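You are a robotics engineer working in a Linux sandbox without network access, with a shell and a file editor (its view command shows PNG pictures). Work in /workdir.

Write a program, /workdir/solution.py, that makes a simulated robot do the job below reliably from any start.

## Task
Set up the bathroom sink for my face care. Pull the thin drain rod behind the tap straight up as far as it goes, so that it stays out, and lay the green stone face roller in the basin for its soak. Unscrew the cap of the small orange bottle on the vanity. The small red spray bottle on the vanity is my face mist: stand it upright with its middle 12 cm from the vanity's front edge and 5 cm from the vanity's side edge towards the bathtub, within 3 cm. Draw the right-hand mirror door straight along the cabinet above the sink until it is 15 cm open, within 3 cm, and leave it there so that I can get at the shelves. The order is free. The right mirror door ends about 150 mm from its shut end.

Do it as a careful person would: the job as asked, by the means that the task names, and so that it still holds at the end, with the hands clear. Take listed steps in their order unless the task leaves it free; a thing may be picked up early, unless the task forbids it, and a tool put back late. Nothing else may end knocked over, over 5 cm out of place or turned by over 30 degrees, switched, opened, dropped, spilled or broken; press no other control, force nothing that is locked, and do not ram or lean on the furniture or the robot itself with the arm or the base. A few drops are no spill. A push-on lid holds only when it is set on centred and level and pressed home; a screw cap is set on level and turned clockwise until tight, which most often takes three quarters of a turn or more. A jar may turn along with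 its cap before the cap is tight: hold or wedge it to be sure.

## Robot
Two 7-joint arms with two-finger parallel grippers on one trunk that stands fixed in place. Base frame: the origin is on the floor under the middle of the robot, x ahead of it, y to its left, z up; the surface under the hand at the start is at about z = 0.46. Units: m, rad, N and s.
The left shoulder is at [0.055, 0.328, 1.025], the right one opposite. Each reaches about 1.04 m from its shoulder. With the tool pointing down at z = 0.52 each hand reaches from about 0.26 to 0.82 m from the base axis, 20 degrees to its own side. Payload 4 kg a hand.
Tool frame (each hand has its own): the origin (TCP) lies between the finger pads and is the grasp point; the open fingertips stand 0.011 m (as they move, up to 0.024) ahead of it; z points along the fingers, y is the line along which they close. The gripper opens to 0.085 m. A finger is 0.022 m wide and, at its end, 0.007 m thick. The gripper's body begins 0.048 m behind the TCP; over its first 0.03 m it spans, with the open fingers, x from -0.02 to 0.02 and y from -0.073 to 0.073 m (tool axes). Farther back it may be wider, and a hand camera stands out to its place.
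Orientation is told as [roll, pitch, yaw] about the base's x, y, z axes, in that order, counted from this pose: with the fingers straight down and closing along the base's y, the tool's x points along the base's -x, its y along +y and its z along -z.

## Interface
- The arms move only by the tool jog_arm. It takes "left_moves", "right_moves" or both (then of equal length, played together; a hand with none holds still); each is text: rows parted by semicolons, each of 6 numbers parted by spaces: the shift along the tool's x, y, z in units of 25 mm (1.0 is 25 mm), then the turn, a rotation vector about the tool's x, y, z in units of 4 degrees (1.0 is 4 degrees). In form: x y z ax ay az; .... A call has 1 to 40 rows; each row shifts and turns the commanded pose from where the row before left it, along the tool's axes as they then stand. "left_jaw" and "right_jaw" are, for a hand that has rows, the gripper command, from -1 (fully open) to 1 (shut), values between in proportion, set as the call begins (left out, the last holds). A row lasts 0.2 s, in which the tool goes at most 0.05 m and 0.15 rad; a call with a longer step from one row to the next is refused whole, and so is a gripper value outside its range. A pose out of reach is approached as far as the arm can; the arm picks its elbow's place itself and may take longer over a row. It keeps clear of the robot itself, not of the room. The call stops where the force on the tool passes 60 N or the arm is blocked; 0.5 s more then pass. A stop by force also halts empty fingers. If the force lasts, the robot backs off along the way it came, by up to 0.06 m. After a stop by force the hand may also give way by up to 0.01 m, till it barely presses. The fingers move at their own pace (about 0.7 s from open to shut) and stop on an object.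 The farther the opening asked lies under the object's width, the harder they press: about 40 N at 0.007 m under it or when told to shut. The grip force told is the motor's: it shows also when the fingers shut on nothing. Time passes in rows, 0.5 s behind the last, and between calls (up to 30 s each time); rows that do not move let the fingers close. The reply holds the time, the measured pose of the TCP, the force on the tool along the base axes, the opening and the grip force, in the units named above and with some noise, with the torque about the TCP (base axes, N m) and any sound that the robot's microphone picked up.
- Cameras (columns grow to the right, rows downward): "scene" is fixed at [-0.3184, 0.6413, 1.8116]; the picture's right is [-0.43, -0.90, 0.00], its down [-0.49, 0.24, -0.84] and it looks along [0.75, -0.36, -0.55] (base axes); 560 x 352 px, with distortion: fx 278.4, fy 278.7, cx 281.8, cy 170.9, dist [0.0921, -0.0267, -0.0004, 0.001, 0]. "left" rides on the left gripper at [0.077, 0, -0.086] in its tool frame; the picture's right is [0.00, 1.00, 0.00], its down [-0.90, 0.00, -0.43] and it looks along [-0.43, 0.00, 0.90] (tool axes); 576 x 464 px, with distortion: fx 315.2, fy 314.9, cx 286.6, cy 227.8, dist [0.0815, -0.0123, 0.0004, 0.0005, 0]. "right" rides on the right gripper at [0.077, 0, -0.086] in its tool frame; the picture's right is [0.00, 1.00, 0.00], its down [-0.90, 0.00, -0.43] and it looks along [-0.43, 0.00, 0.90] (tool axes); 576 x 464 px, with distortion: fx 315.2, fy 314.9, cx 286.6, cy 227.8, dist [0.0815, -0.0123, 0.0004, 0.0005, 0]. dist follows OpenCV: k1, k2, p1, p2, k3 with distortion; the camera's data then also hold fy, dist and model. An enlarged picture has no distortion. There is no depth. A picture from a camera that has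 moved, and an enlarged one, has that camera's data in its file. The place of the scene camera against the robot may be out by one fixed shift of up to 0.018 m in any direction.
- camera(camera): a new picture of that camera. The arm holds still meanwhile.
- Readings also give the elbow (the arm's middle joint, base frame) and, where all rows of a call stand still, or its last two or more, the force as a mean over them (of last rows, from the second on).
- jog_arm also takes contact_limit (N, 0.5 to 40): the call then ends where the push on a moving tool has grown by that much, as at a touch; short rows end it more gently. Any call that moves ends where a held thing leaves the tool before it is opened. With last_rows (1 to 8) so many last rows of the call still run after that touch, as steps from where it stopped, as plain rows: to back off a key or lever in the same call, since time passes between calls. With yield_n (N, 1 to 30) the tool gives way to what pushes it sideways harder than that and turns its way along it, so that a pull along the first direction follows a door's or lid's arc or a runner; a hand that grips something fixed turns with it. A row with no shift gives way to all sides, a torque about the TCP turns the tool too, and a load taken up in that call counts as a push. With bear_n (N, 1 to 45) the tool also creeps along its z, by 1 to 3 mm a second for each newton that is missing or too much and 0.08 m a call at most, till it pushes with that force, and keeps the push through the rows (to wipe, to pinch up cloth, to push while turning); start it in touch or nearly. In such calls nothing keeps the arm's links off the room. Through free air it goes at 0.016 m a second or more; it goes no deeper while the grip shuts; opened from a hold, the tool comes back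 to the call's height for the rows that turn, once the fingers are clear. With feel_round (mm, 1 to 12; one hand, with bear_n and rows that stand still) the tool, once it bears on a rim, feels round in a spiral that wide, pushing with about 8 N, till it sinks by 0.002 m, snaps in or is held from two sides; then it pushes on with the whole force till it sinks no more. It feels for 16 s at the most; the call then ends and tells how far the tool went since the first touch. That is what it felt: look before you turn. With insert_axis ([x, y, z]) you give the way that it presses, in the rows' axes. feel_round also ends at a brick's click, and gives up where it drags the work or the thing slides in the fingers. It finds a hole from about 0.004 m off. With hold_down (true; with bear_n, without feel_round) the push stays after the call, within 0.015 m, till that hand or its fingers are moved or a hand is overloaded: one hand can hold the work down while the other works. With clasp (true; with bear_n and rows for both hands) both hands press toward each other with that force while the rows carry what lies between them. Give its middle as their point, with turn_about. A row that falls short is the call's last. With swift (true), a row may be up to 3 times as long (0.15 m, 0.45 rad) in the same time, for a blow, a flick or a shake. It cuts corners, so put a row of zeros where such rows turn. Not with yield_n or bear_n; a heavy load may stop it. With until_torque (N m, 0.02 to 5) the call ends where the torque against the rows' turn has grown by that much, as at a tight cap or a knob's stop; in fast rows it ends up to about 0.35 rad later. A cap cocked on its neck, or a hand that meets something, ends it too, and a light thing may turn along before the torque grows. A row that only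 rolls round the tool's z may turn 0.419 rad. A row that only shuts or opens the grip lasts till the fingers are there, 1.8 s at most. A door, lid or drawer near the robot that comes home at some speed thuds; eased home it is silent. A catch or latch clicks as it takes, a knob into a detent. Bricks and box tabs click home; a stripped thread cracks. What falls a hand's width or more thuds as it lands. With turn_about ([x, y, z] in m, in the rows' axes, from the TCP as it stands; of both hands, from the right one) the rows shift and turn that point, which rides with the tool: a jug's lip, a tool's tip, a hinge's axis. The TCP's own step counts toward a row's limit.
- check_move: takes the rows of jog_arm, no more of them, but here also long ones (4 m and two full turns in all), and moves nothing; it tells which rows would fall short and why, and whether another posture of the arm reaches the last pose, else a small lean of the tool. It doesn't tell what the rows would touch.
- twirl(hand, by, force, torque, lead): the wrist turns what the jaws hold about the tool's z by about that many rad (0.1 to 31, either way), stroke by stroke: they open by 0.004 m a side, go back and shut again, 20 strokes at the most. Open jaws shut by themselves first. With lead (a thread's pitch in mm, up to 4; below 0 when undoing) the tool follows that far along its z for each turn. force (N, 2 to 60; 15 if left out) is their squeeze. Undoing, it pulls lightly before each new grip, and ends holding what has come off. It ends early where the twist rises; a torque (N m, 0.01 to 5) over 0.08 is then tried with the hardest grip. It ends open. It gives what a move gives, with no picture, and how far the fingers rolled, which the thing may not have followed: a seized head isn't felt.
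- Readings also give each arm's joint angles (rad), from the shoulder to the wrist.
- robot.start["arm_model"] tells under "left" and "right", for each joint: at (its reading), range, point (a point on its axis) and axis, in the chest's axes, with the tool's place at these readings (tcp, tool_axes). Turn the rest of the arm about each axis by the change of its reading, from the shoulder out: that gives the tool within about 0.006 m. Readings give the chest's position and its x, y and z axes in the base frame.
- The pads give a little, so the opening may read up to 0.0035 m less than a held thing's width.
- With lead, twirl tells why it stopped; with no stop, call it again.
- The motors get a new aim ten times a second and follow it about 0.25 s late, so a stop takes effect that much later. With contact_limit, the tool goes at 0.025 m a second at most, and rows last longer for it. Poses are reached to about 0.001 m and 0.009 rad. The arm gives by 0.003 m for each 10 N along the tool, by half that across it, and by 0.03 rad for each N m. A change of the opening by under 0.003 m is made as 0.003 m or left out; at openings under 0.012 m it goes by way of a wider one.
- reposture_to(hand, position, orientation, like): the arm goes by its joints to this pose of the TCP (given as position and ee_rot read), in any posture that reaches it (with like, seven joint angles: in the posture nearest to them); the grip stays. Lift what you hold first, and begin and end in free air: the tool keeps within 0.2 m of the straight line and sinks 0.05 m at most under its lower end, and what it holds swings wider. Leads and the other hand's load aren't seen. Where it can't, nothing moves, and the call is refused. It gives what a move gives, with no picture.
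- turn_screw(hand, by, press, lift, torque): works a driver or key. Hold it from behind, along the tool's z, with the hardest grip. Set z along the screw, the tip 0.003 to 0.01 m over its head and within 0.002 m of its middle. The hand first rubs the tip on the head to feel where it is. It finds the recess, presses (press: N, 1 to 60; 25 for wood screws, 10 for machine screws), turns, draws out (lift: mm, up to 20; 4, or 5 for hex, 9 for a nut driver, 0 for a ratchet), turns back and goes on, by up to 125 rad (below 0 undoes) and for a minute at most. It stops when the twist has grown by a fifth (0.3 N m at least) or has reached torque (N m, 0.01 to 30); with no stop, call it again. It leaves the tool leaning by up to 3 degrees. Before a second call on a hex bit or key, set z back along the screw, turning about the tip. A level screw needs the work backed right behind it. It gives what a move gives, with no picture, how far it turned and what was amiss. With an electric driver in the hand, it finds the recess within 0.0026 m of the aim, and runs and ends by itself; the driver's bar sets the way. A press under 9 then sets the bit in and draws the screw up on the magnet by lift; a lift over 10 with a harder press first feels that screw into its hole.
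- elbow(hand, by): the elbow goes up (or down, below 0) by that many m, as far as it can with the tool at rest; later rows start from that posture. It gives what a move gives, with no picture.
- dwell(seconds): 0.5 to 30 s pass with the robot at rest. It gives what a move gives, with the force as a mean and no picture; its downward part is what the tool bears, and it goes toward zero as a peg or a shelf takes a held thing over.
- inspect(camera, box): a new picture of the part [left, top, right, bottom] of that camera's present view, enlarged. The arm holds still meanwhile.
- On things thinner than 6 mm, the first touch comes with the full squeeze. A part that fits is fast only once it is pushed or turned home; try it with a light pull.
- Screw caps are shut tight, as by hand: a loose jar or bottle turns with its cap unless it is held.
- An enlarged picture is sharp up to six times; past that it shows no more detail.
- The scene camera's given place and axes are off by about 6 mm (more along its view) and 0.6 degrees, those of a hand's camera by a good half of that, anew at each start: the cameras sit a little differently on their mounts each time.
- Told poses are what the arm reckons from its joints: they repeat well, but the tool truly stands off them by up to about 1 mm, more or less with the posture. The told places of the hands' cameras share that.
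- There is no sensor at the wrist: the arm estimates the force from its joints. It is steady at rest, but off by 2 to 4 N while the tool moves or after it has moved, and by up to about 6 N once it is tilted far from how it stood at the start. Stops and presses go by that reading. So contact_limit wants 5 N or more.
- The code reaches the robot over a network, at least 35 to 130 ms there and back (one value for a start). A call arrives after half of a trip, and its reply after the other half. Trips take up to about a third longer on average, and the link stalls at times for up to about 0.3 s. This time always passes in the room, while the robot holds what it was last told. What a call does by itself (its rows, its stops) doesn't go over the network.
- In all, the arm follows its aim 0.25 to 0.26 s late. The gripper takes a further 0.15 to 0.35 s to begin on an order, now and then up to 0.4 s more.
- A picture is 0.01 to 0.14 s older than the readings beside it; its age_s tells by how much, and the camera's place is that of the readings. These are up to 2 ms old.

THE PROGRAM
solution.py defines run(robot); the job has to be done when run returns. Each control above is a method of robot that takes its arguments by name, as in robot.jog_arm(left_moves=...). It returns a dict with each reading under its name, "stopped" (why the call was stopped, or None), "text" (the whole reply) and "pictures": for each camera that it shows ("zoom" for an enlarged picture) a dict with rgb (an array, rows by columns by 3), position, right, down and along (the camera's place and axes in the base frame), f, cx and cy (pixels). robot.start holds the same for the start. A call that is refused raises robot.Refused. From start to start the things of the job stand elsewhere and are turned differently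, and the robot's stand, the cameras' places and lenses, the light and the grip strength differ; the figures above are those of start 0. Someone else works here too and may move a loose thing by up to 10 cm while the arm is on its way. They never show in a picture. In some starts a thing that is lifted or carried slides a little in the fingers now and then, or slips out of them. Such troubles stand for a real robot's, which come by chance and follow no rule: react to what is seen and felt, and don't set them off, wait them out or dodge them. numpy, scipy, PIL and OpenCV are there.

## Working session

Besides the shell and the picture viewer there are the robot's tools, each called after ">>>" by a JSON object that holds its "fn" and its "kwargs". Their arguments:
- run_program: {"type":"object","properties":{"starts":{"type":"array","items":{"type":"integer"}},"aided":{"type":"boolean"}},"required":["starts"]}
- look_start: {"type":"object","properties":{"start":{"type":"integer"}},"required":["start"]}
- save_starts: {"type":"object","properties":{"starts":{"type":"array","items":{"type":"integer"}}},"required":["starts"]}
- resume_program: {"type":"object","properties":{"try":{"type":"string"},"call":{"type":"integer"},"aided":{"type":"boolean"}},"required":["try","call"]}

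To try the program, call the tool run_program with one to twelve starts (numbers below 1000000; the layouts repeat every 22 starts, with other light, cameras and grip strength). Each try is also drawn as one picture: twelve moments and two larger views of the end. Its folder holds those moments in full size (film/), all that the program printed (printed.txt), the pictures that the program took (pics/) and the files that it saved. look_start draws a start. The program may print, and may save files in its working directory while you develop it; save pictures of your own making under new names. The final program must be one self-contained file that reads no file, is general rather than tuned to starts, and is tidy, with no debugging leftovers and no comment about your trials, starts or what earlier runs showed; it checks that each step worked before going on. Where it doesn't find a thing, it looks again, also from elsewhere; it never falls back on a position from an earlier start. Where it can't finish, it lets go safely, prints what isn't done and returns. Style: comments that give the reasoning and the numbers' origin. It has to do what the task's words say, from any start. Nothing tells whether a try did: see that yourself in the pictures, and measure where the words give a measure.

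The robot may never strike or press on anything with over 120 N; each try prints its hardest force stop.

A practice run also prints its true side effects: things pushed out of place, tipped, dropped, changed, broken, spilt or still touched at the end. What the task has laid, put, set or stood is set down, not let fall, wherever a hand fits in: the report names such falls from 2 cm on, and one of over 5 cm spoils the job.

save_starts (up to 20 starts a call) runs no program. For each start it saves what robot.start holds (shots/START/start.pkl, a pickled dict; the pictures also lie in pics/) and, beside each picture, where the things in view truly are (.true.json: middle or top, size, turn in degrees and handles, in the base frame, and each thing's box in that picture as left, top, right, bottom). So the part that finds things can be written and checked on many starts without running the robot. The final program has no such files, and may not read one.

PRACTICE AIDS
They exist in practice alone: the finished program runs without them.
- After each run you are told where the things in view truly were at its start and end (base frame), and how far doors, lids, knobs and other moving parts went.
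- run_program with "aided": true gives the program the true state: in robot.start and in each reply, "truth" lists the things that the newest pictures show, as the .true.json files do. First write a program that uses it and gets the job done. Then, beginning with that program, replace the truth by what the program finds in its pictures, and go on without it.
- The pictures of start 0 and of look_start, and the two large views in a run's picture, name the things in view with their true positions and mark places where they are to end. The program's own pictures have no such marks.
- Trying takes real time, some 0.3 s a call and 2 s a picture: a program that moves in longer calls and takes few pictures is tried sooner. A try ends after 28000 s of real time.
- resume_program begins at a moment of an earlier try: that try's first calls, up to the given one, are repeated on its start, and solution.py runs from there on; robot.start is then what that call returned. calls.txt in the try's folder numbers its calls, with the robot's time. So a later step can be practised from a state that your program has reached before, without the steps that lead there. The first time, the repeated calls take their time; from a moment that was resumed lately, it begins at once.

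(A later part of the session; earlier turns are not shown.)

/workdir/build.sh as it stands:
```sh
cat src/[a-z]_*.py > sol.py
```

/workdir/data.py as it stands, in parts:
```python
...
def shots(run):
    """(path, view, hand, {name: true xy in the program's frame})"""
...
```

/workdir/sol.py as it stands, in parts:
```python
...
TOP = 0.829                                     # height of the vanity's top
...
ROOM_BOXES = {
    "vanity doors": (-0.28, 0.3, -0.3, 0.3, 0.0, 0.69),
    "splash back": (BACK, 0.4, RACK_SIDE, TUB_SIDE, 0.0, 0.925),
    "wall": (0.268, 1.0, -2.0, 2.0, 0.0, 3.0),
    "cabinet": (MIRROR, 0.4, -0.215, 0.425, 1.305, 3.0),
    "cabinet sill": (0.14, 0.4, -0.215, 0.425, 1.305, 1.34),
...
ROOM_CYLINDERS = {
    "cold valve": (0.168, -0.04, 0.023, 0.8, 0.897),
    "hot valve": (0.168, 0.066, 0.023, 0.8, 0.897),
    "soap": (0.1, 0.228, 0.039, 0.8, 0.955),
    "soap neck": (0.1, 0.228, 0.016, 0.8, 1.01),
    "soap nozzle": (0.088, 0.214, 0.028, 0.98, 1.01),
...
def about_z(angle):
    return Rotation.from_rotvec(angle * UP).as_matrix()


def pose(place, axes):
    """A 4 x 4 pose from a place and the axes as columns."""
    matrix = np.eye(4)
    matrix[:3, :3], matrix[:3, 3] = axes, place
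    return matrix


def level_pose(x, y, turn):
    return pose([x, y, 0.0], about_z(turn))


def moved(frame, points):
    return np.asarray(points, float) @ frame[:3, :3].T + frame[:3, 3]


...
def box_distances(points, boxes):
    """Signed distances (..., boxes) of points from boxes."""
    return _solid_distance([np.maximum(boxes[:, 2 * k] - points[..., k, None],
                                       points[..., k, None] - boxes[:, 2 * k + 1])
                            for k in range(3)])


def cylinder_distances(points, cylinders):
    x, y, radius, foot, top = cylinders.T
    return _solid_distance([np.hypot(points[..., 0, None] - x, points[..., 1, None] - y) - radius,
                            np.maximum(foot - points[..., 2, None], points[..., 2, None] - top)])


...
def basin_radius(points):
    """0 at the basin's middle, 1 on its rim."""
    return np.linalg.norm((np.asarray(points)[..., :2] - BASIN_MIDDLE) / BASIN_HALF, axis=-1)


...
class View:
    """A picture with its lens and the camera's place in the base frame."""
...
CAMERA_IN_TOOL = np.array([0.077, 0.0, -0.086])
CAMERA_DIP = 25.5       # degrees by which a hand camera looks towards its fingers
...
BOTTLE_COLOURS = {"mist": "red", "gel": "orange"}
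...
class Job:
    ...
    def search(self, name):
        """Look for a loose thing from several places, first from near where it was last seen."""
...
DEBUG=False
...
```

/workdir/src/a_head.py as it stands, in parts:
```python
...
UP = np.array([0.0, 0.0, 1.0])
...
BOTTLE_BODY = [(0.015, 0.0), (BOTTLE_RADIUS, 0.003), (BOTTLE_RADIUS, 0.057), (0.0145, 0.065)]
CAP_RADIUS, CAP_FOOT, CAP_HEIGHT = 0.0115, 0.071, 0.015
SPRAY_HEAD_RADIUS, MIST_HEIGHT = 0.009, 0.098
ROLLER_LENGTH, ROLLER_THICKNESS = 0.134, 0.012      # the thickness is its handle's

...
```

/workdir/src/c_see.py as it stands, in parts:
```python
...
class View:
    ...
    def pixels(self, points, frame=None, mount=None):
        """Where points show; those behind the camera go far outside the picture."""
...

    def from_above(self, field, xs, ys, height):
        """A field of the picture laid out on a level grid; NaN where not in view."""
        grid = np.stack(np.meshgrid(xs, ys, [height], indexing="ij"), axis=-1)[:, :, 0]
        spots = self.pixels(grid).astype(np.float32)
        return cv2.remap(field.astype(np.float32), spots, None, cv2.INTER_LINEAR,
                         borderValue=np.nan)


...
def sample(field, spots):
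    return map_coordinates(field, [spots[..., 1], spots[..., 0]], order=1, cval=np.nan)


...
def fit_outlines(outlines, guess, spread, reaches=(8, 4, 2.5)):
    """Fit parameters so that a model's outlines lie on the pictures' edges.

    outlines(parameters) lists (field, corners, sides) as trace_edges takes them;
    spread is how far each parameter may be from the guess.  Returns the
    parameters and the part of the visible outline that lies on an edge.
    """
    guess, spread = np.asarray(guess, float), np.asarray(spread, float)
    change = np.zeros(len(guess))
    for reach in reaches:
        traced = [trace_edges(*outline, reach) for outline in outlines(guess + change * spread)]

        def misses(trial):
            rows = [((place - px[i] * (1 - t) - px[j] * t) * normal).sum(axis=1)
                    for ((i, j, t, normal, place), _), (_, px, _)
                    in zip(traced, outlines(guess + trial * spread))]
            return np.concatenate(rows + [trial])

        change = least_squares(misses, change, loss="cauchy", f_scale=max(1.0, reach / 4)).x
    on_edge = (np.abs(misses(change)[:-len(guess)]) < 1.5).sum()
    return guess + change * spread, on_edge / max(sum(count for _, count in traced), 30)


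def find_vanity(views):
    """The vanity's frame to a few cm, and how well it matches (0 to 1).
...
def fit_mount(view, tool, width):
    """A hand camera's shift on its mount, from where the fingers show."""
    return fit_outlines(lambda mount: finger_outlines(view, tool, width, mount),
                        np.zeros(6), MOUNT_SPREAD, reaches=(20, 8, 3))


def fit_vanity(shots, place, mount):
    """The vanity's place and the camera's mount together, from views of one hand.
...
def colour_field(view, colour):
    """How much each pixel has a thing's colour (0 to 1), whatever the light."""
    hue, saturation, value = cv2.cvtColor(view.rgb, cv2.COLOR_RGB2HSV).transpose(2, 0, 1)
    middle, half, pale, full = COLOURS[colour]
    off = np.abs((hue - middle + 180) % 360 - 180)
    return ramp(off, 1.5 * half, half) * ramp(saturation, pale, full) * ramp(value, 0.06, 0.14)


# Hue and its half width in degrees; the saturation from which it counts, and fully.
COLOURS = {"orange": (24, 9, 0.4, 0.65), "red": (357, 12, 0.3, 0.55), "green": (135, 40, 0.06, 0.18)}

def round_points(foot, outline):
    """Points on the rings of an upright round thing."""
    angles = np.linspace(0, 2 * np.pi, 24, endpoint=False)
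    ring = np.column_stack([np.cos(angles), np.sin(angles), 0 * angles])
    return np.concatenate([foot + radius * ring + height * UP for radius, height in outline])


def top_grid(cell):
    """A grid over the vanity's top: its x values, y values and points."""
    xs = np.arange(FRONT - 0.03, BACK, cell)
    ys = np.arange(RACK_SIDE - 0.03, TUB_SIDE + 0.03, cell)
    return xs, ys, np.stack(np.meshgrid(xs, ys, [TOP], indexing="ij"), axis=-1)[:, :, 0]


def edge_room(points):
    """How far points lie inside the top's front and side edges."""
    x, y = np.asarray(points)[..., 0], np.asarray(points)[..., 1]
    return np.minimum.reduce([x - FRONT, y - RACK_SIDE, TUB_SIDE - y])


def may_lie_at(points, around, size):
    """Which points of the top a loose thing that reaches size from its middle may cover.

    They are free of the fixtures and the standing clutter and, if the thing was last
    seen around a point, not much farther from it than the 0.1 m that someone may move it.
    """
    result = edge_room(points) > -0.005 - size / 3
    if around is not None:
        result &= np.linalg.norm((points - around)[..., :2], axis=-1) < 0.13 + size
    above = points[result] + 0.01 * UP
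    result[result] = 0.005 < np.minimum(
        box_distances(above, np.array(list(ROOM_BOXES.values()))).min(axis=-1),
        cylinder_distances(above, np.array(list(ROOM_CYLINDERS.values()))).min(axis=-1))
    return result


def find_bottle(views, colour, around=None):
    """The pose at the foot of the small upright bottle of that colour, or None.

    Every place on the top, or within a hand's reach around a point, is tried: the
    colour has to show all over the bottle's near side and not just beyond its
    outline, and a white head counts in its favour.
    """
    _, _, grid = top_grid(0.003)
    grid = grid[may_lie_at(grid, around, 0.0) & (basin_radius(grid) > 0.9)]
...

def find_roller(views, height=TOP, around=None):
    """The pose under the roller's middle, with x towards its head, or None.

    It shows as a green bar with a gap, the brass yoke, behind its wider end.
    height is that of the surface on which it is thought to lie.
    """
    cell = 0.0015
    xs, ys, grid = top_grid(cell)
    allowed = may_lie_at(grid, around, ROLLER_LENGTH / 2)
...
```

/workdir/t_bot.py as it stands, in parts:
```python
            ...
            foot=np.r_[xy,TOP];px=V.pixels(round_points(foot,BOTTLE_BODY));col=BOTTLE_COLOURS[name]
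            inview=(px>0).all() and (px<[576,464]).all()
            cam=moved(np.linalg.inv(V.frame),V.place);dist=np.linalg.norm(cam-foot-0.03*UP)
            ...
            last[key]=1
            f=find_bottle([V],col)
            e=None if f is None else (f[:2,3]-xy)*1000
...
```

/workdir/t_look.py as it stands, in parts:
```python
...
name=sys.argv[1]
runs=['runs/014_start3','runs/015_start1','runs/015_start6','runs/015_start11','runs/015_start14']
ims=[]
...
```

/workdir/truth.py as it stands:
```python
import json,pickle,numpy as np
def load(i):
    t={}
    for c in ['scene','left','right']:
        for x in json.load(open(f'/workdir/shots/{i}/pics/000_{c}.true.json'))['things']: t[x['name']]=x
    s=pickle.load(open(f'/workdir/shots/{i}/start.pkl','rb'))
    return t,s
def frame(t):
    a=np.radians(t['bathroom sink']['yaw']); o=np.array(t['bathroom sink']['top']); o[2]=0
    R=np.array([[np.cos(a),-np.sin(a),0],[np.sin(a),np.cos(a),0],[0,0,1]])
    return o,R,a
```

View /workdir/v/m.png

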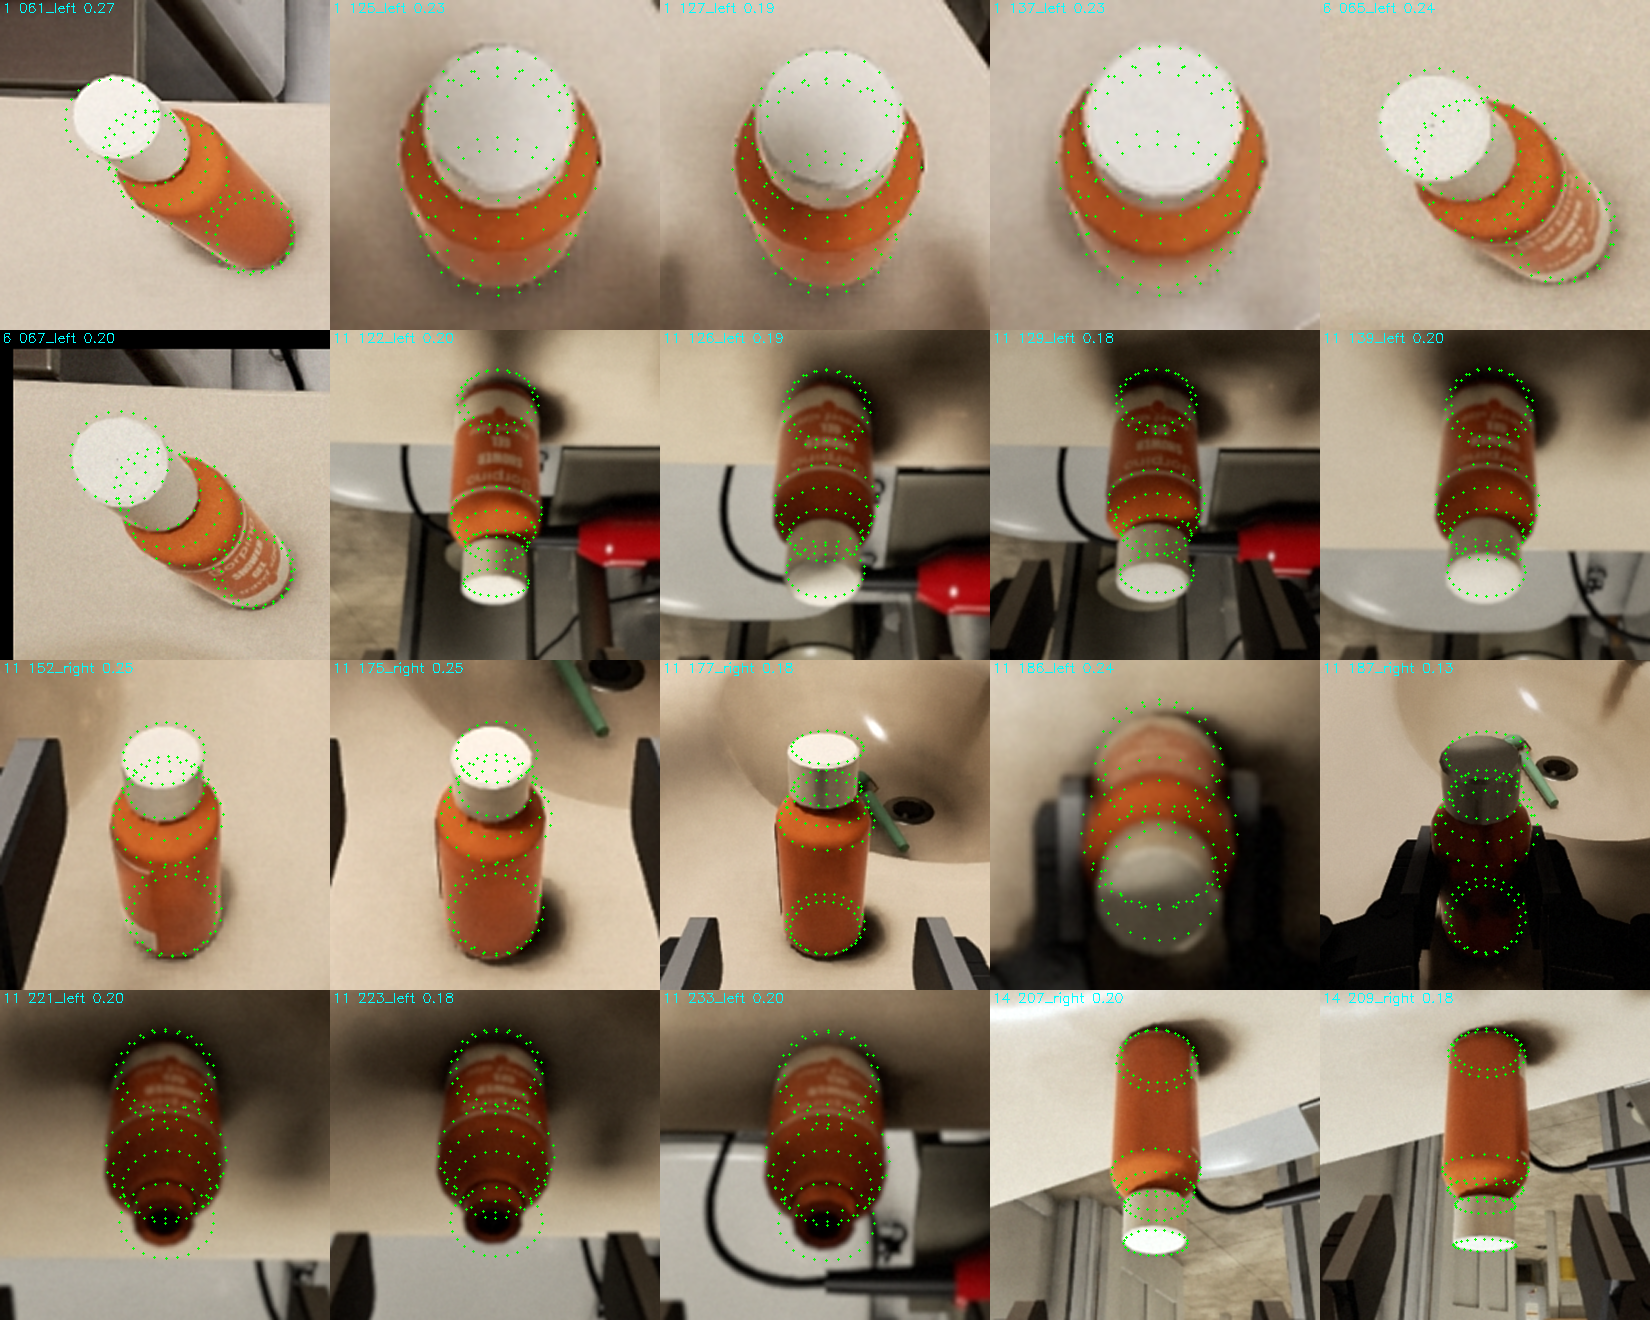

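```bash
cd /workdir && python - <<'EOF'
s=open('src/c_see.py').read()
a=s.index('def find_bottle(');b=s.index('def find_roller(')
new='''def bottle_candidates(views, fields, around):
    """Up to three places on the top that have the colour at a bottle's upper part and none beside it."""
    grid = top_grid(0.004)[2]
    grid = grid[may_lie_at(grid, around, 0.0) & (basin_radius(grid) > 0.9)]
    scores = []
    for view, field in zip(views, fields):
        towards = (moved(np.linalg.inv(view.frame), view.place) - grid) * [1, 1, 0]
        towards /= np.maximum(np.linalg.norm(towards, axis=-1, keepdims=True), 1e-6)

        def mean(radius, angles, heights):
            """The field's mean on rings round the axis; angle 0 faces the camera."""
            return np.mean([sample(field, view.pixels(
                grid + radius * towards @ about_z(np.radians(angle)) + height * UP))
                for angle in angles for height in heights], axis=0)

        scores.append(np.nan_to_num(
            mean(0.014, (-80, -40, 0, 40, 80), (0.035, 0.055, 0.062)) - mean(0.004, (-90, 90), (0.085,)) / 2
            - mean(0.024, (-90, 90, -135, 135, 180), (0.062,))))
    score, places = np.max(scores, axis=0), []
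    while len(places) < 3 and score.max(initial=0) > 0.25:
        places.append(grid[score.argmax()])
        score[np.linalg.norm(grid - places[-1], axis=1) < 0.025] = 0
    return places


def bottle_parts(view, field, foot, head):
    """The field's values on a rim round a bottle's shoulder, on its body, its shoulder and its head."""
    rim = [(radius + 0.005, height) for radius, height in BOTTLE_SHOULDER]
    hulls = [cv2.convexHull(np.float32(view.pixels(round_points(foot, part))))
             for part in (rim, BOTTLE_BODY, BOTTLE_SHOULDER, head)]
    low, high = (np.clip(end(np.vstack(hulls), axis=(0, 1)).astype(int) + spare, 0, field.shape[::-1])
                 for end, spare in ((np.min, 0), (np.max, 2)))
    field = field[low[1]:high[1], low[0]:high[0]]
    parts = np.zeros(field.shape, np.uint8)
    for number, hull in enumerate(hulls if field.size else [], 1):     # each hides those before it
        cv2.fillConvexPoly(parts, np.int32(16 * (hull - low)), number, shift=4)
    return [field[parts == number] for number in range(1, 5)]


def find_bottle(views, colour, head, around=None):
    """The pose at the foot of the small upright bottle of that colour, or None.

    The bottle's shoulder always shows in full colour, while labels and gleams make
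    the body pale in places.  So its outline is shifted till it takes in the most
    colour, with pale pixels counting against it on the shoulder alone.
    """
    fields, found = [colour_field(view, colour) for view in views], []

    def gain(foot):
        parts = [bottle_parts(view, field, foot, head) for view, field in zip(views, fields)]
        return sum(0.5 * (body - 0.15).sum() + (shoulder - 0.5).sum() for _, body, shoulder, _ in parts)

    steps = np.array(list(product((0, -1, 1), (0, -1, 1), (0,))))
    for foot in bottle_candidates(views, fields, around):
        for size in 2 * [0.004] + 2 * [0.002] + [0.001, 0.001, 0.0005]:
            foot = max(foot + size * steps, key=gain)
        for view, field in zip(views, fields):
            rim, body, shoulder, top = (part.mean() if len(part) > 10 else np.nan
                                        for part in bottle_parts(view, field, foot, head))
            if DEBUG > 1: print('   bottle', colour, foot.round(3), np.round([rim, body, shoulder, top], 2))
            found.append((shoulder - rim - (top if head is not BOTTLE_NECK else 0), foot))
    match, foot = max((entry for entry in found if entry[0] > 0.5), key=lambda entry: entry[0], default=(0, None))
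    if DEBUG: find_bottle.match = match
    return pose(foot, np.eye(3)) if match else None


'''
open('src/c_see.py','w').write(s[:a]+new+s[b:])
s=open('src/a_head.py').read()
s=s.replace('''CAP_RADIUS, CAP_FOOT, CAP_HEIGHT = 0.0115, 0.071, 0.015
SPRAY_HEAD_RADIUS, MIST_HEIGHT = 0.009, 0.098
''','''BOTTLE_SHOULDER = BOTTLE_BODY[-2:] + [(0.009, 0.069)]
BOTTLE_NECK = [(0.007, 0.069), (0.007, 0.081)]
CAP_RADIUS, CAP_FOOT, CAP_HEIGHT = 0.0115, 0.071, 0.015
CAP = [(CAP_RADIUS, CAP_FOOT), (CAP_RADIUS, CAP_FOOT + CAP_HEIGHT)]
SPRAY_HEAD = [(0.009, 0.069), (0.009, 0.081), (0.007, 0.098)]
''')
open('src/a_head.py','w').write(s)
s=open('t_bot.py').read()
s=s.replace("f=find_bottle([V],col)","f=find_bottle([V],col,SPRAY_HEAD if name=='mist' else BOTTLE_NECK if ('start11' in r and '015' in r and int(p.split('/')[-1][:3])>200) or ('014' in r and 0) else CAP);ms.append(sol.find_bottle.match)")
s=s.replace("bad=[];","sol.DEBUG=1;ms=[];bad=[];")
s+="print('match pct',np.percentile([m for m in ms if m],[0,5,25,50]).round(2))\n"
open('t_bot.py','w').write(s)
EOF
sh build.sh && time python t_bot.py
```

```text
015_start1/pics/006_left.png gel dist 0.58 [218.  477.2] inview False
015_start1/pics/087_left.png gel dist 0.60 [217.  487.2] inview False
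015_start6/pics/008_left.png gel dist 0.57 [261.7 450.6] inview False
015_start6/pics/091_left.png mist dist 0.59 None inview True
015_start11/pics/009_left.png mist dist 0.46 None inview True
015_start11/pics/009_left.png gel dist 0.61 [199.3 507.9] inview False
015_start11/pics/013_left.png mist dist 0.43 None inview True
015_start11/pics/072_left.png gel dist 0.27 None inview True
015_start11/pics/122_left.png gel dist 0.20 [-0.2 -5. ] inview True
015_start11/pics/126_left.png gel dist 0.19 [-0.2 -4.5] inview True
015_start11/pics/129_left.png gel dist 0.18 [-0.8 -5. ] inview True
015_start11/pics/139_left.png gel dist 0.20 [-0.1 -4. ] inview True
015_start11/pics/175_right.png mist dist 0.67 [-3.7 -9.9] inview True
015_start11/pics/177_right.png mist dist 0.65 [ -4.2 -15.9] inview True
015_start11/pics/187_right.png mist dist 0.59 [ -2.2 -14.4] inview True
015_start11/pics/187_right.png gel dist 0.13 None inview True
015_start14/pics/006_right.png gel dist 0.57 [206.  467.1] inview False
015_start14/pics/087_right.png gel dist 0.59 [206.5 481.6] inview False
015_start14/pics/251_left.png mist dist 0.53 [  21.  -614.8] inview False
015_start14/pics/254_left.png gel dist 0.18 [ 3.3 -2.6] inview True
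015_start14/pics/307_left.png mist dist 0.52 [  21.  -614.3] inview False
015_start14/pics/325_right.png mist dist 0.71 [-16.  -44.9] inview True
015_start14/pics/333_right.png mist dist 0.72 [ -4.  -16.9] inview True
015_start14/pics/336_right.png mist dist 0.72 [ -7.  -22.4] inview True
84 cases 79 found; close (<0.25) err pct [1.9 4.1 5.1] far [  3.2 529.  615.2]
match pct [0.5  0.53 0.67 0.83]
real	0m22.293s
user	0m20.532s
sys	0m1.169s
```

View /workdir/v/m.png

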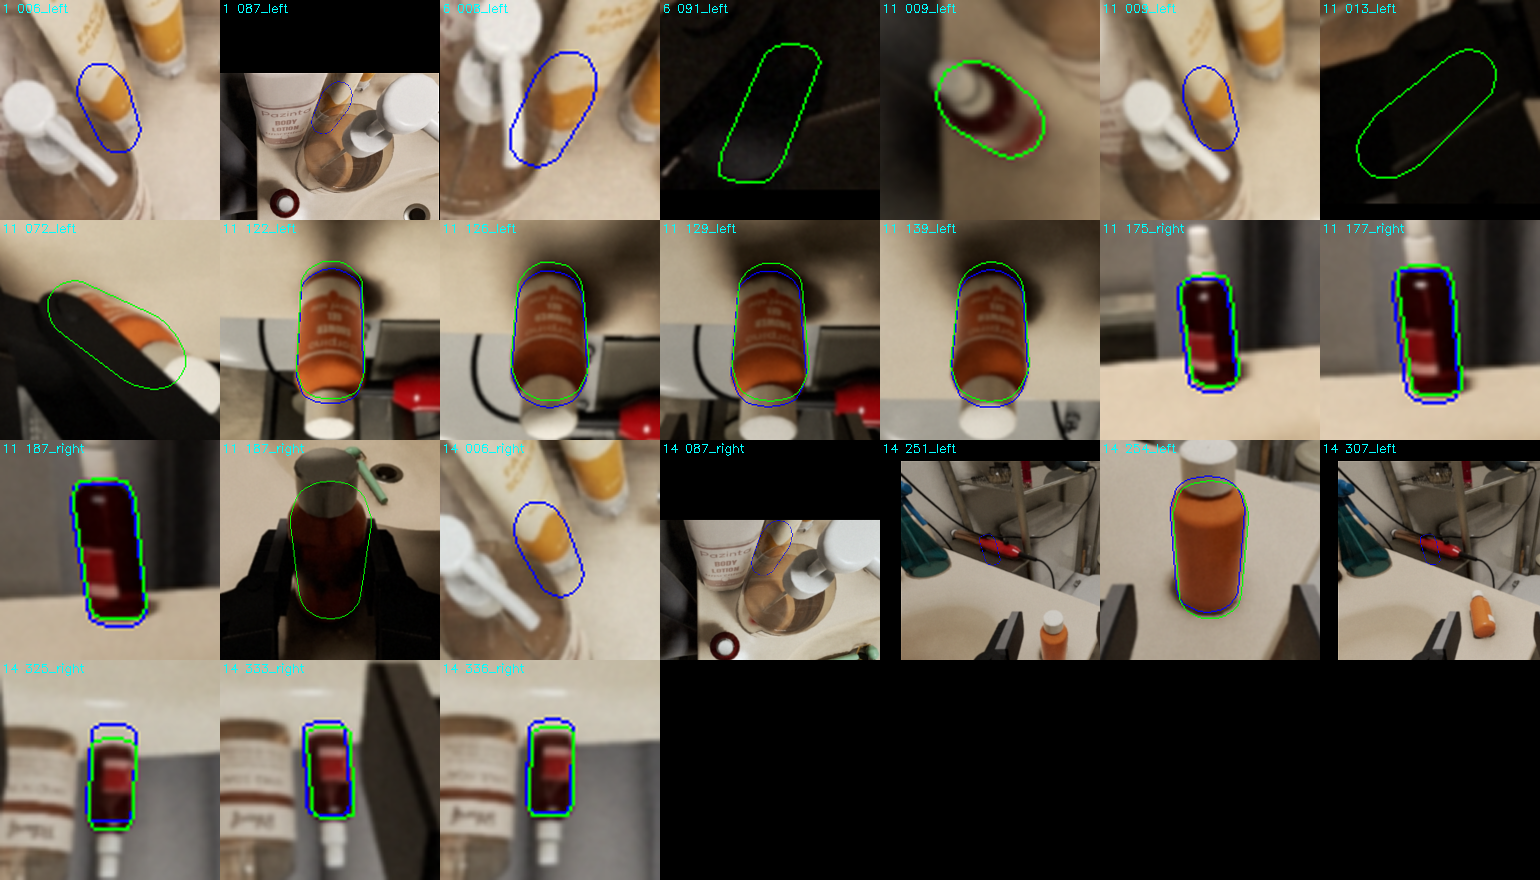

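```bash
cd /workdir && cat > t_hsv.py <<'EOF'
from data import *
np.set_printoptions(precision=2,suppress=True,linewidth=200)
runs=['runs/014_start3','runs/015_start1','runs/015_start6','runs/015_start11','runs/015_start14']
for name in('mist','gel'):
  for r in runs:
    last={}
    for p,V,hand,lab in shots(r):
        if name not in lab: continue
        foot=np.r_[lab[name],TOP];px=V.pixels(round_points(foot,BOTTLE_BODY))
        cam=moved(np.linalg.inv(V.frame),V.place);dist=np.linalg.norm(cam-foot-0.03*UP)
        key=tuple(cam.round(1))
        if key in last or not((px>0).all() and (px<[576,464]).all()): continue
        last[key]=1
        head=SPRAY_HEAD if name=='mist' else CAP
        hsv=cv2.cvtColor(V.rgb,cv2.COLOR_RGB2HSV);hsv[...,0]=(hsv[...,0]+180)%360-180
        P=[bottle_parts(V,hsv[...,k],foot,head) for k in range(3)]
        f=[x.mean() for x in bottle_parts(V,colour_field(V,BOTTLE_COLOURS[name]),foot,head)]
        print(name,p[9:].replace('/pics/',' ')[5:-4].ljust(13),'%.2f'%dist,'H',np.percentile(P[0][2],[25,50,75]).round(),'S',np.percentile(P[1][2],[25,50]),'V',np.percentile(P[2][2],[25,50]),'head S,V',np.array([np.median(P[1][3]),np.median(P[2][3])]),'f',np.array(f))
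EOF
python t_hsv.py
```

```text
mist 1 006_left    0.47 H [ 2.  6. 12.] S [0.56 0.74] V [0.15 0.17] head S,V [0.16 0.6 ] f [0.   0.23 0.7  0.05]
mist 1 087_left    0.22 H [1. 2. 7.] S [0.59 0.81] V [0.16 0.22] head S,V [0.06 0.7 ] f [0.04  nan 0.77 0.17]
mist 1 092_left    0.38 H [ 4.  7. 15.] S [0.38 0.71] V [0.17 0.2 ] head S,V [0.15 0.55] f [0.02 0.   0.59 0.11]
mist 1 100_left    0.21 H [-0.  1.  5.] S [0.72 0.84] V [0.26 0.34] head S,V [0.2  0.51] f [0.04 0.47 0.82 0.01]
mist 1 112_left    0.21 H [-0.  0.  4.] S [0.73 0.86] V [0.36 0.39] head S,V [0.19 0.55] f [0.02 0.45 0.83 0.  ]
mist 1 120_left    0.53 H [1. 3. 8.] S [0.61 0.75] V [0.21 0.26] head S,V [0.11 0.73] f [0.03 0.27 0.8  0.03]
mist 6 008_left    0.47 H [ 2.  8. 15.] S [0.54 0.75] V [0.16 0.19] head S,V [0.13 0.69] f [0.02 0.21 0.65 0.05]
mist 6 091_left    0.59 H [-1. 11. 21.] S [0.08 0.11] V [0.12 0.13] head S,V [0.21 0.03] f [0. 0. 0. 0.]
mist 6 118_left    0.21 H [0. 1. 5.] S [0.74 0.85] V [0.16 0.23] head S,V [0.13 0.66] f [0.01 0.32 0.86 0.03]
mist 6 129_left    0.20 H [0. 2. 6.] S [0.77 0.85] V [0.2  0.27] head S,V [0.18 0.52] f [0.03 0.3  0.85 0.04]
mist 6 143_left    0.20 H [ 1.  2. 10.] S [0.65 0.81] V [0.17 0.27] head S,V [0.14 0.67] f [0.02 0.21 0.8  0.06]
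mist 6 149_left    0.53 H [ 2.  4. 15.] S [0.42 0.77] V [0.28 0.33] head S,V [0.14 0.77] f [0.04 0.36 0.71 0.03]
mist 11 009_left   0.46 H [ 8. 15. 22.] S [0.48 0.65] V [0.16 0.19] head S,V [0.24 0.52] f [0.   0.09 0.36 0.  ]
mist 11 013_left   0.43 H [29. 34. 37.] S [0.44 0.49] V [0.04 0.04] head S,V [0.4  0.01] f [0. 0. 0. 0.]
mist 11 099_left   0.23 H [ 4.  6. 15.] S [0.58 0.77] V [0.18 0.2 ] head S,V [0.09 0.78] f [0.   0.   0.61 0.  ]
mist 11 101_left   0.19 H [ 3.  5. 11.] S [0.68 0.79] V [0.19 0.24] head S,V [0.09 0.86] f [0.   0.   0.74 0.  ]
mist 11 112_left   0.23 H [ 3.  6. 15.] S [0.57 0.77] V [0.2  0.24] head S,V [0.08 0.78] f [0.   0.   0.62 0.  ]
mist 11 117_left   0.53 H [ 4.  9. 20.] S [0.37 0.69] V [0.23 0.28] head S,V [0.13 0.64] f [0.   0.16 0.56 0.  ]
mist 11 175_right  0.67 H [ 1.  3. 13.] S [0.31 0.65] V [0.12 0.16] head S,V [0.16 0.73] f [0.   0.62 0.46 0.  ]
mist 11 177_right  0.65 H [ 1.  3. 13.] S [0.28 0.66] V [0.12 0.15] head S,V [0.15 0.74] f [0.   0.66 0.48 0.  ]
mist 11 187_right  0.59 H [ 0.  2. 12.] S [0.33 0.79] V [0.11 0.13] head S,V [0.16 0.66] f [0.   0.59 0.43 0.  ]
mist 14 006_right  0.47 H [ 4.  9. 16.] S [0.51 0.71] V [0.17 0.19] head S,V [0.1  0.65] f [0.01 0.18 0.61 0.  ]
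mist 14 087_right  0.22 H [2. 3. 8.] S [0.67 0.8 ] V [0.15 0.22] head S,V [0.02 0.71] f [0.    nan 0.78 0.06]
mist 14 095_right  0.38 H [ 6. 10. 17.] S [0.49 0.69] V [0.19 0.21] head S,V [0.19 0.43] f [0.   0.   0.58 0.01]
mist 14 101_right  0.23 H [ 2.  5. 10.] S [0.63 0.75] V [0.16 0.2 ] head S,V [0.03 0.73] f [0.   0.   0.71 0.01]
mist 14 201_right  0.54 H [ 2.  5. 10.] S [0.54 0.72] V [0.19 0.22] head S,V [0.03 0.8 ] f [0.   0.37 0.73 0.  ]
mist 14 325_right  0.71 H [2. 4. 9.] S [0.27 0.49] V [0.14 0.17] head S,V [0.07 0.62] f [0.   0.64 0.52 0.  ]
gel 1 004_left    0.45 H [20. 21. 23.] S [0.64 0.73] V [0.59 0.7 ] head S,V [0.07 0.87] f [0.04 0.35 0.9  0.09]
gel 1 061_left    0.27 H [22. 23. 24.] S [0.74 0.76] V [0.76 0.81] head S,V [0.06 0.94] f [0.07 0.78 0.87 0.04]
gel 1 120_left    0.52 H [20. 21. 23.] S [0.7  0.76] V [0.65 0.77] head S,V [0.06 0.93] f [0.   0.75 0.89 0.03]
gel 1 125_left    0.23 H [19. 20. 21.] S [0.66 0.77] V [0.59 0.63] head S,V [0.1  0.77] f [0.01 0.39 0.89 0.08]
gel 1 127_left    0.19 H [18. 20. 21.] S [0.67 0.78] V [0.54 0.63] head S,V [0.11 0.77] f [0.01 0.33 0.89 0.08]
gel 1 137_left    0.23 H [20. 21. 22.] S [0.62 0.76] V [0.63 0.66] head S,V [0.05 0.89] f [0.   0.03 0.84 0.07]
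gel 6 006_left    0.45 H [21. 22. 24.] S [0.39 0.7 ] V [0.66 0.71] head S,V [0.08 0.9 ] f [0.12 0.28 0.67 0.08]
gel 6 065_left    0.24 H [21. 22. 23.] S [0.76 0.78] V [0.69 0.74] head S,V [0.07 0.9 ] f [0.02 0.3  0.92 0.04]
gel 6 067_left    0.20 H [21. 22. 23.] S [0.77 0.78] V [0.69 0.74] head S,V [0.08 0.88] f [0.01 0.47 0.94 0.02]
gel 6 086_left    0.38 H [20. 21. 22.] S [0.62 0.74] V [0.73 0.79] head S,V [0.04 0.99] f [0.07 0.15 0.82 0.07]
gel 6 149_left    0.51 H [20. 21. 22.] S [0.54 0.77] V [0.63 0.75] head S,V [0.1  0.95] f [0.09 0.58 0.76 0.07]
gel 11 004_left   0.47 H [19. 20. 21.] S [0.68 0.78] V [0.42 0.46] head S,V [0.33 0.53] f [0.23 0.66 0.88 0.14]
gel 11 072_left   0.27 H [23. 28. 34.] S [0.28 0.31] V [0.09 0.13] head S,V [0.21 0.73] f [0.   0.14 0.4  0.06]
gel 11 117_left   0.54 H [21. 22. 23.] S [0.64 0.76] V [0.6  0.68] head S,V [0.12 0.79] f [0.01 0.51 0.88 0.13]
gel 11 122_left   0.20 H [19. 21. 22.] S [0.8  0.82] V [0.5  0.66] head S,V [0.29 0.69] f [0.22 0.67 0.96 0.15]
gel 11 126_left   0.19 H [16. 17. 18.] S [0.78 0.91] V [0.29 0.34] head S,V [0.38 0.5 ] f [0.03 0.7  0.88 0.14]
gel 11 139_left   0.20 H [18. 19. 19.] S [0.81 0.9 ] V [0.34 0.38] head S,V [0.31 0.51] f [0.02 0.68 0.93 0.14]
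gel 11 152_right  0.25 H [20. 21. 22.] S [0.79 0.81] V [0.67 0.76] head S,V [0.13 0.92] f [0.01 0.84 0.93 0.01]
gel 11 175_right  0.25 H [19. 20. 22.] S [0.77 0.81] V [0.53 0.71] head S,V [0.13 0.93] f [0.1  0.92 0.84 0.01]
gel 11 177_right  0.18 H [19. 20. 22.] S [0.81 0.83] V [0.42 0.63] head S,V [0.29 0.67] f [0.12 0.94 0.87 0.  ]
gel 11 186_left   0.24 H [18. 19. 20.] S [0.66 0.81] V [0.37 0.55] head S,V [0.31 0.46] f [0.06 0.31 0.89 0.19]
gel 11 187_right  0.13 H [ 9. 12. 17.] S [0.86 0.92] V [0.14 0.16] head S,V [0.33 0.25] f [0.06 0.06 0.26 0.02]
gel 14 004_right  0.45 H [19. 20. 21.] S [0.6  0.73] V [0.49 0.56] head S,V [0.17 0.64] f [0.07 0.6  0.84 0.03]
gel 14 201_right  0.52 H [21. 24. 25.] S [0.57 0.74] V [0.7 0.8] head S,V [0.03 0.94] f [0.   0.8  0.78 0.02]
gel 14 207_right  0.20 H [19. 21. 24.] S [0.74 0.78] V [0.5  0.68] head S,V [0.2  0.72] f [0.01 0.9  0.91 0.  ]
gel 14 209_right  0.18 H [19. 21. 24.] S [0.75 0.79] V [0.48 0.65] head S,V [0.28 0.62] f [0.01 0.92 0.91 0.  ]
gel 14 219_right  0.17 H [18. 19. 21.] S [0.79 0.81] V [0.44 0.54] head S,V [0.18 0.7 ] f [0.   0.88 0.91 0.  ]
gel 14 235_right  0.20 H [19. 22. 24.] S [0.75 0.78] V [0.57 0.67] head S,V [0.25 0.66] f [0.02 0.9  0.94 0.  ]
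gel 14 251_left   0.24 H [20. 23. 24.] S [0.76 0.77] V [0.55 0.65] head S,V [0.11 0.73] f [0.03 0.69 0.95 0.12]
gel 14 254_left   0.18 H [19. 22. 23.] S [0.78 0.79] V [0.48 0.65] head S,V [0.25 0.55] f [0.09 0.84 0.96 0.11]
gel 14 261_right  0.24 H [19. 19. 19.] S [0.7  0.83] V [0.43 0.45] head S,V [0.22 0.61] f [0.07 0.69 0.86 0.01]
gel 14 262_left   0.13 H [18. 19. 20.] S [0.8  0.84] V [0.28 0.47] head S,V [0.27 0.5 ] f [0.09 0.69 0.9  0.12]/workdir/t_hsv.py:17: RuntimeWarning: Mean of empty slice.
  f=[x.mean() for x in bottle_parts(V,colour_field(V,BOTTLE_COLOURS[name]),foot,head)]
numpy/_core/_methods.py:144: RuntimeWarning: invalid value encountered in divide
  ret = ret.dtype.type(ret / rcount)
```

```bash
cd /workdir && cat > t_hue.py <<'EOF'
from sol import *
import truth,json
np.set_printoptions(precision=2,suppress=True,linewidth=200)
H={'travel shower gel':[],'face mist bottle':[]}
for i in range(62):
    t,s=truth.load(i)
    for c in ('scene','left','right'):
        for x in json.load(open(f'shots/{i}/pics/000_{c}.true.json'))['things']:
            if x['name'] in H:
                l,tp,r,b=[int(v) for v in x['box']];V=View(s['pictures'][c])
                hsv=cv2.cvtColor(V.rgb,cv2.COLOR_RGB2HSV)[max(tp,0):b+1,max(l,0):r+1].reshape(-1,3)
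                hsv=hsv[hsv[:,2]>0.1]
                if len(hsv)<20: continue
                k=np.argsort(-hsv[:,1])[:max(4,len(hsv)//10)];m=np.median(np.c_[(hsv[k,0]+180)%360-180,hsv[k,1:]],0)
                if m[1]>0.5: H[x['name']].append((c!='scene',*m))
for n,h in H.items():
    h=np.array(h)
    for hand in (0,1):
        g=h[h[:,0]==hand]
        if len(g): print(n,hand,len(g),'H',np.percentile(g[:,1],[0,5,50,95,100]),'S',np.percentile(g[:,2],[0,5,50,95,100]),'V',np.percentile(g[:,3],[0,5,50,95,100]))
EOF
python t_hue.py
```

```text
Traceback (most recent call last):
  File "/workdir/t_hue.py", line 10, in <module>
    l,tp,r,b=[int(v) for v in x['box']];V=View(s['pictures'][c])
                              ~^^^^^^^
KeyError: 'box'
```

```bash
cd /workdir && python -c "
import json
d=json.load(open('shots/0/pics/000_scene.true.json'));print(d.keys());print(d['things'][0])"
```

```text
dict_keys(['time_s', 'things'])
{'name': 'pop-up drain rod', 'centre': [0.746, 0.445, 0.879], 'handles': [[0.746, 0.445, 0.885]], 'moves': 'slides', 'axis': [0.0, 0.0, 1.0], 'now': -0.0, 'shut_open': [0.0, 0.02]}
```

```bash
cd /workdir && python -c "
import json
d=json.load(open('shots/0/pics/000_scene.true.json'))
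for x in d['things']:
    if x['name'] in ('travel shower gel','face mist bottle','jade face roller'): print(x)"
```

```text
{'name': 'jade face roller', 'centre': [0.375, 0.263, 0.838], 'size': [0.134, 0.034, 0.018], 'yaw': 77.0, 'tilt': 0, 'foot_top_z': [0.829, 0.847], 'box': [272, 255, 303, 265]}
{'name': 'travel shower gel', 'centre': [0.5, 0.155, 0.869], 'size': [0.034, 0.034, 0.081], 'yaw': 23.0, 'tilt': 0, 'foot_top_z': [0.829, 0.91], 'box': [292, 222, 300, 235]}
{'name': 'face mist bottle', 'centre': [0.596, 0.715, 0.87], 'size': [0.035, 0.033, 0.082], 'yaw': -70.0, 'tilt': 0, 'foot_top_z': [0.829, 0.911], 'box': [161, 246, 173, 264]}
```

```bash
cd /workdir && sed -i "s/if x\['name'\] in H:/if x['name'] in H and 'box' in x:/" t_hue.py && python t_hue.py
```

```text
travel shower gel 0 62 H [17.4  17.91 19.65 22.38 23.01] S [0.63 0.67 0.75 0.81 0.86] V [0.47 0.49 0.64 0.77 0.86]
travel shower gel 1 53 H [15.23 17.23 19.5  21.43 23.02] S [0.74 0.75 0.79 0.83 0.88] V [0.15 0.47 0.66 0.82 0.88]
face mist bottle 0 61 H [ 1.46  2.96  6.07 10.   14.58] S [0.57 0.68 0.78 0.88 0.9 ] V [0.17 0.21 0.28 0.34 0.36]
face mist bottle 1 59 H [-0.27  0.04  1.91  4.99 15.24] S [0.53 0.74 0.83 0.91 0.93] V [0.19 0.25 0.35 0.54 0.63]
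```

```bash
cd /workdir && python - <<'EOF'
s=open('src/c_see.py').read()
s=s.replace('''COLOURS = {"orange": (24, 9, 0.4, 0.65), "red": (357, 12, 0.3, 0.55),''','''COLOURS = {"orange": (20, 6, 0.4, 0.65), "red": (2, 11, 0.3, 0.55),''')
s=s.replace('''    def from_above(self,''','''    def looks_down_on(self, points):
        """Which points of the top are seen so near and steep that a pixel spans under 0.003."""
        offset = moved(np.linalg.inv(self.frame), self.place) - points
        return (offset ** 2).sum(axis=-1) < 0.003 * self.focal[0] * offset[..., 2]

    def from_above(self,''')
a=s.index('def may_lie_at(');b=s.index('def bottle_candidates(')
s=s[:a]+'''def may_lie_at(points, around, size):
    """Which points of the top a loose thing may cover, whose ends lie size from its middle.

    They are free of the fixtures and the standing clutter and, if the thing was last
    seen around a point, not much farther from it than the 0.1 m that someone may move it.
    """
    result = edge_room(points) > -size / 3
    if around is not None:
        result &= np.linalg.norm((points - around)[..., :2], axis=-1) < 0.13 + size
    above = points[result] + 0.01 * UP
    result[result] = (0.005 if size else 0.012) < np.minimum(
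        box_distances(above, np.array(list(ROOM_BOXES.values()))).min(axis=-1),
        cylinder_distances(above, np.array(list(ROOM_CYLINDERS.values()))).min(axis=-1))
    return result


'''+s[b:]
s=s.replace('''        scores.append(np.nan_to_num(
            mean(0.014''','''        scores.append(view.looks_down_on(grid) * np.nan_to_num(
            mean(0.014''')
s=s.replace('''        for view, field in zip(views, fields):
            rim, body''','''        if not may_lie_at(foot[None], None, 0.0)[0]:
            continue
        for view, field in zip(views, fields):
            rim, body''')
open('src/c_see.py','w').write(s)
s=open('t_bot.py').read()
s=s.replace("inview=(px>0).all() and (px<[576,464]).all()","inview=(px>0).all() and (px<[576,464]).all() and V.looks_down_on(foot)")
open('t_bot.py','w').write(s)
EOF
sh build.sh && time python t_bot.py
```

```text
015_start11/pics/013_left.png mist dist 0.43 None inview True
015_start11/pics/072_left.png gel dist 0.27 None inview True
015_start11/pics/122_left.png gel dist 0.20 [-0.2 -5. ] inview True
015_start11/pics/126_left.png gel dist 0.19 [-0.2 -4.5] inview True
015_start11/pics/129_left.png gel dist 0.18 [-0.8 -5. ] inview True
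015_start11/pics/139_left.png gel dist 0.20 [-0.6 -4. ] inview True
015_start11/pics/187_right.png mist dist 0.59 [ -24.7 -506.9] inview False
015_start11/pics/187_right.png gel dist 0.13 None inview True
015_start14/pics/254_left.png gel dist 0.18 [ 3.3 -2.6] inview True
70 cases 67 found; close (<0.25) err pct [1.9 4.1 5.1] far [  1.9   3.5 507.5]
match pct [0.51 0.69 0.8  0.87]
real	0m19.961s
user	0m18.326s
sys	0m1.283s
```

```bash
cd /workdir && cat > t_van2.py <<'EOF'
from data import *
import sys
np.set_printoptions(precision=1,suppress=True,linewidth=200)
def tool_of(V):
    c=np.radians(CAMERA_DIP);A=np.column_stack([[0,1,0],[-np.cos(c),0,-np.sin(c)],[-np.sin(c),0,np.cos(c)]])
    Rm=V.axes@A.T;return pose(V.place-Rm@CAMERA_IN_TOOL,Rm)
runs=sys.argv[1:] or ['runs/014_start3','runs/015_start1','runs/015_start6','runs/015_start11','runs/015_start14']
for r in runs:
    i=int(re.search(r'start(\d+)',r).group(1));t,s=truth.load(i);o,Rm,a=truth.frame(t);TF=pose(o,Rm)
    S=shots(r);F0=S[0][1].frame;near=S[0][2]
    place,_=find_vanity([View(p) for p in s['pictures'].values()])
    sh=[(V,tool_of(V),0.0851) for p,V,h,l in S[:3]]
    mount,_=fit_mount(*sh[-1]);place,mount,share=fit_vanity(sh,place,mount)
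    D=np.linalg.inv(TF)@level_pose(*place);E=[];last=set()
    for p,V,hand,lab in S:
        if hand!=near: continue
        V.mount=mount
        for name,xy in lab.items():
            foot=np.r_[xy,TOP];cam=moved(np.linalg.inv(V.frame),V.place);key=(name,tuple(cam.round(2)))
            if np.linalg.norm(cam-foot)>0.33 or key in last: continue
            last.add(key)
            f=find_bottle([V],BOTTLE_COLOURS[name],SPRAY_HEAD if name=='mist' else BOTTLE_NECK if ('015_start11' in r and int(p.split('/')[-1][:3])>200) else CAP,foot)
            if f is not None: E.append(np.linalg.norm(f[:3,3]-foot)*1000)
    print(r[5:].ljust(12),'frame',D[:2,3]*1000,'%.1f mrad'%(D[1,0]*1000),'mount',mount*1000,'share %.2f'%share,'bottle err',np.percentile(E,[50,90]) if E else None)
EOF
python t_van2.py
```

```text
014_start3   frame [-0.1 -1.1] -1.3 mrad mount [-1.8 -0.8 -3.4  1.8  3.5 -5.6] share 0.76 bottle err None
015_start1   frame [ 3.5 -1.2] -1.0 mrad mount [-1.1 -0.2 -8.   8.3  0.7  8.2] share 0.78 bottle err [0.8 1.3]
015_start6   frame [ 3.2 -0.4] 2.2 mrad mount [ 2.8 -2.4  2.4  2.6  3.5 -0.2] share 0.75 bottle err [1.7 2.1]
015_start11  frame [ 1.1 -2.7] -2.9 mrad mount [ 1.5 -0.1 -5.8 -4.8  6.  -3.4] share 0.73 bottle err [2.6 4.6]
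015_start14  frame [-0.5 -0.4] -2.6 mrad mount [  3.7  -0.1  -4.  -10.5  -6.7   2.4] share 0.78 bottle err [1.1 1.5]
```

```bash
cd /workdir && python - <<'EOF'
s=open('src/c_see.py').read()
s=s.replace("return np.concatenate(rows + [trial])","return np.concatenate(rows + PRIOR * [trial / 2])")
s=s.replace("on_edge = (np.abs(misses(change)[:-len(guess)]) < 1.5).sum()","on_edge = (np.abs(misses(change)[:-PRIOR * len(guess)]) < 1.5).sum()")
s+="import os;PRIOR=int(os.environ.get('PRIOR',4))\n"
open('src/c_see.py','w').write(s)
EOF
sh build.sh; for p in 16 40 100; do echo PRIOR $p; PRIOR=$p python t_van2.py; done
```

```text
PRIOR 16
014_start3   frame [-0. -1.] -1.9 mrad mount [-1.7 -0.8 -3.4  2.   3.  -4.8] share 0.76 bottle err None
015_start1   frame [ 3.4 -1. ] -0.3 mrad mount [-1.1 -0.3 -8.   7.9  0.6  7.7] share 0.78 bottle err [0.8 1.3]
015_start6   frame [ 3.2 -0.4] 2.2 mrad mount [ 2.8 -2.4  2.4  2.5  3.5 -0.1] share 0.75 bottle err [1.7 2.1]
015_start11  frame [ 1.3 -2.5] -4.0 mrad mount [ 1.6  0.  -5.9 -4.1  5.5 -2.1] share 0.73 bottle err [3.1 4.6]
015_start14  frame [-0.4 -0.6] -1.9 mrad mount [  3.6  -0.   -4.1 -10.4  -5.9   1.6] share 0.77 bottle err [1.1 1.5]
PRIOR 40
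014_start3   frame [ 0.1 -0.9] -2.9 mrad mount [-1.5 -0.8 -3.4  2.3  2.4 -3.5] share 0.75 bottle err None
015_start1   frame [ 3.3 -0.7] 1.0 mrad mount [-1.2 -0.3 -8.   7.4  0.4  6.5] share 0.79 bottle err [0.8 1.3]
015_start6   frame [ 3.1 -0.4] 2.3 mrad mount [ 2.8 -2.4  2.4  2.4  3.3 -0.1] share 0.75 bottle err [1.7 2.1]
015_start11  frame [ 1.4 -2.3] -5.0 mrad mount [ 1.7  0.1 -5.9 -3.3  5.  -0.9] share 0.73 bottle err [3.1 4.6]
015_start14  frame [ 0.1 -0.6] -1.1 mrad mount [ 3.4  0.1 -4.1 -9.3 -4.5  0.6] share 0.78 bottle err [1.  1.5]
PRIOR 100
014_start3   frame [ 0.3 -0.7] -4.0 mrad mount [-1.4 -0.8 -3.4  2.5  1.7 -2. ] share 0.75 bottle err None
015_start1   frame [ 3.2 -0. ] 3.8 mrad mount [-1.2 -0.5 -8.   6.1 -0.   4.3] share 0.79 bottle err [0.8 1.3]
015_start6   frame [ 3.1 -0.2] 2.6 mrad mount [ 2.9 -2.4  2.4  2.1  2.9 -0.1] share 0.75 bottle err [1.7 2.1]
015_start11  frame [ 1.6 -2. ] -5.9 mrad mount [ 1.8  0.2 -5.9 -2.5  4.4  0.2] share 0.73 bottle err [3.1 4.1]
015_start14  frame [1.9 0.3] -0.3 mrad mount [ 2.9  0.6 -4.3 -4.7 -0.9 -0.2] share 0.74 bottle err [0.9 1.3]
```

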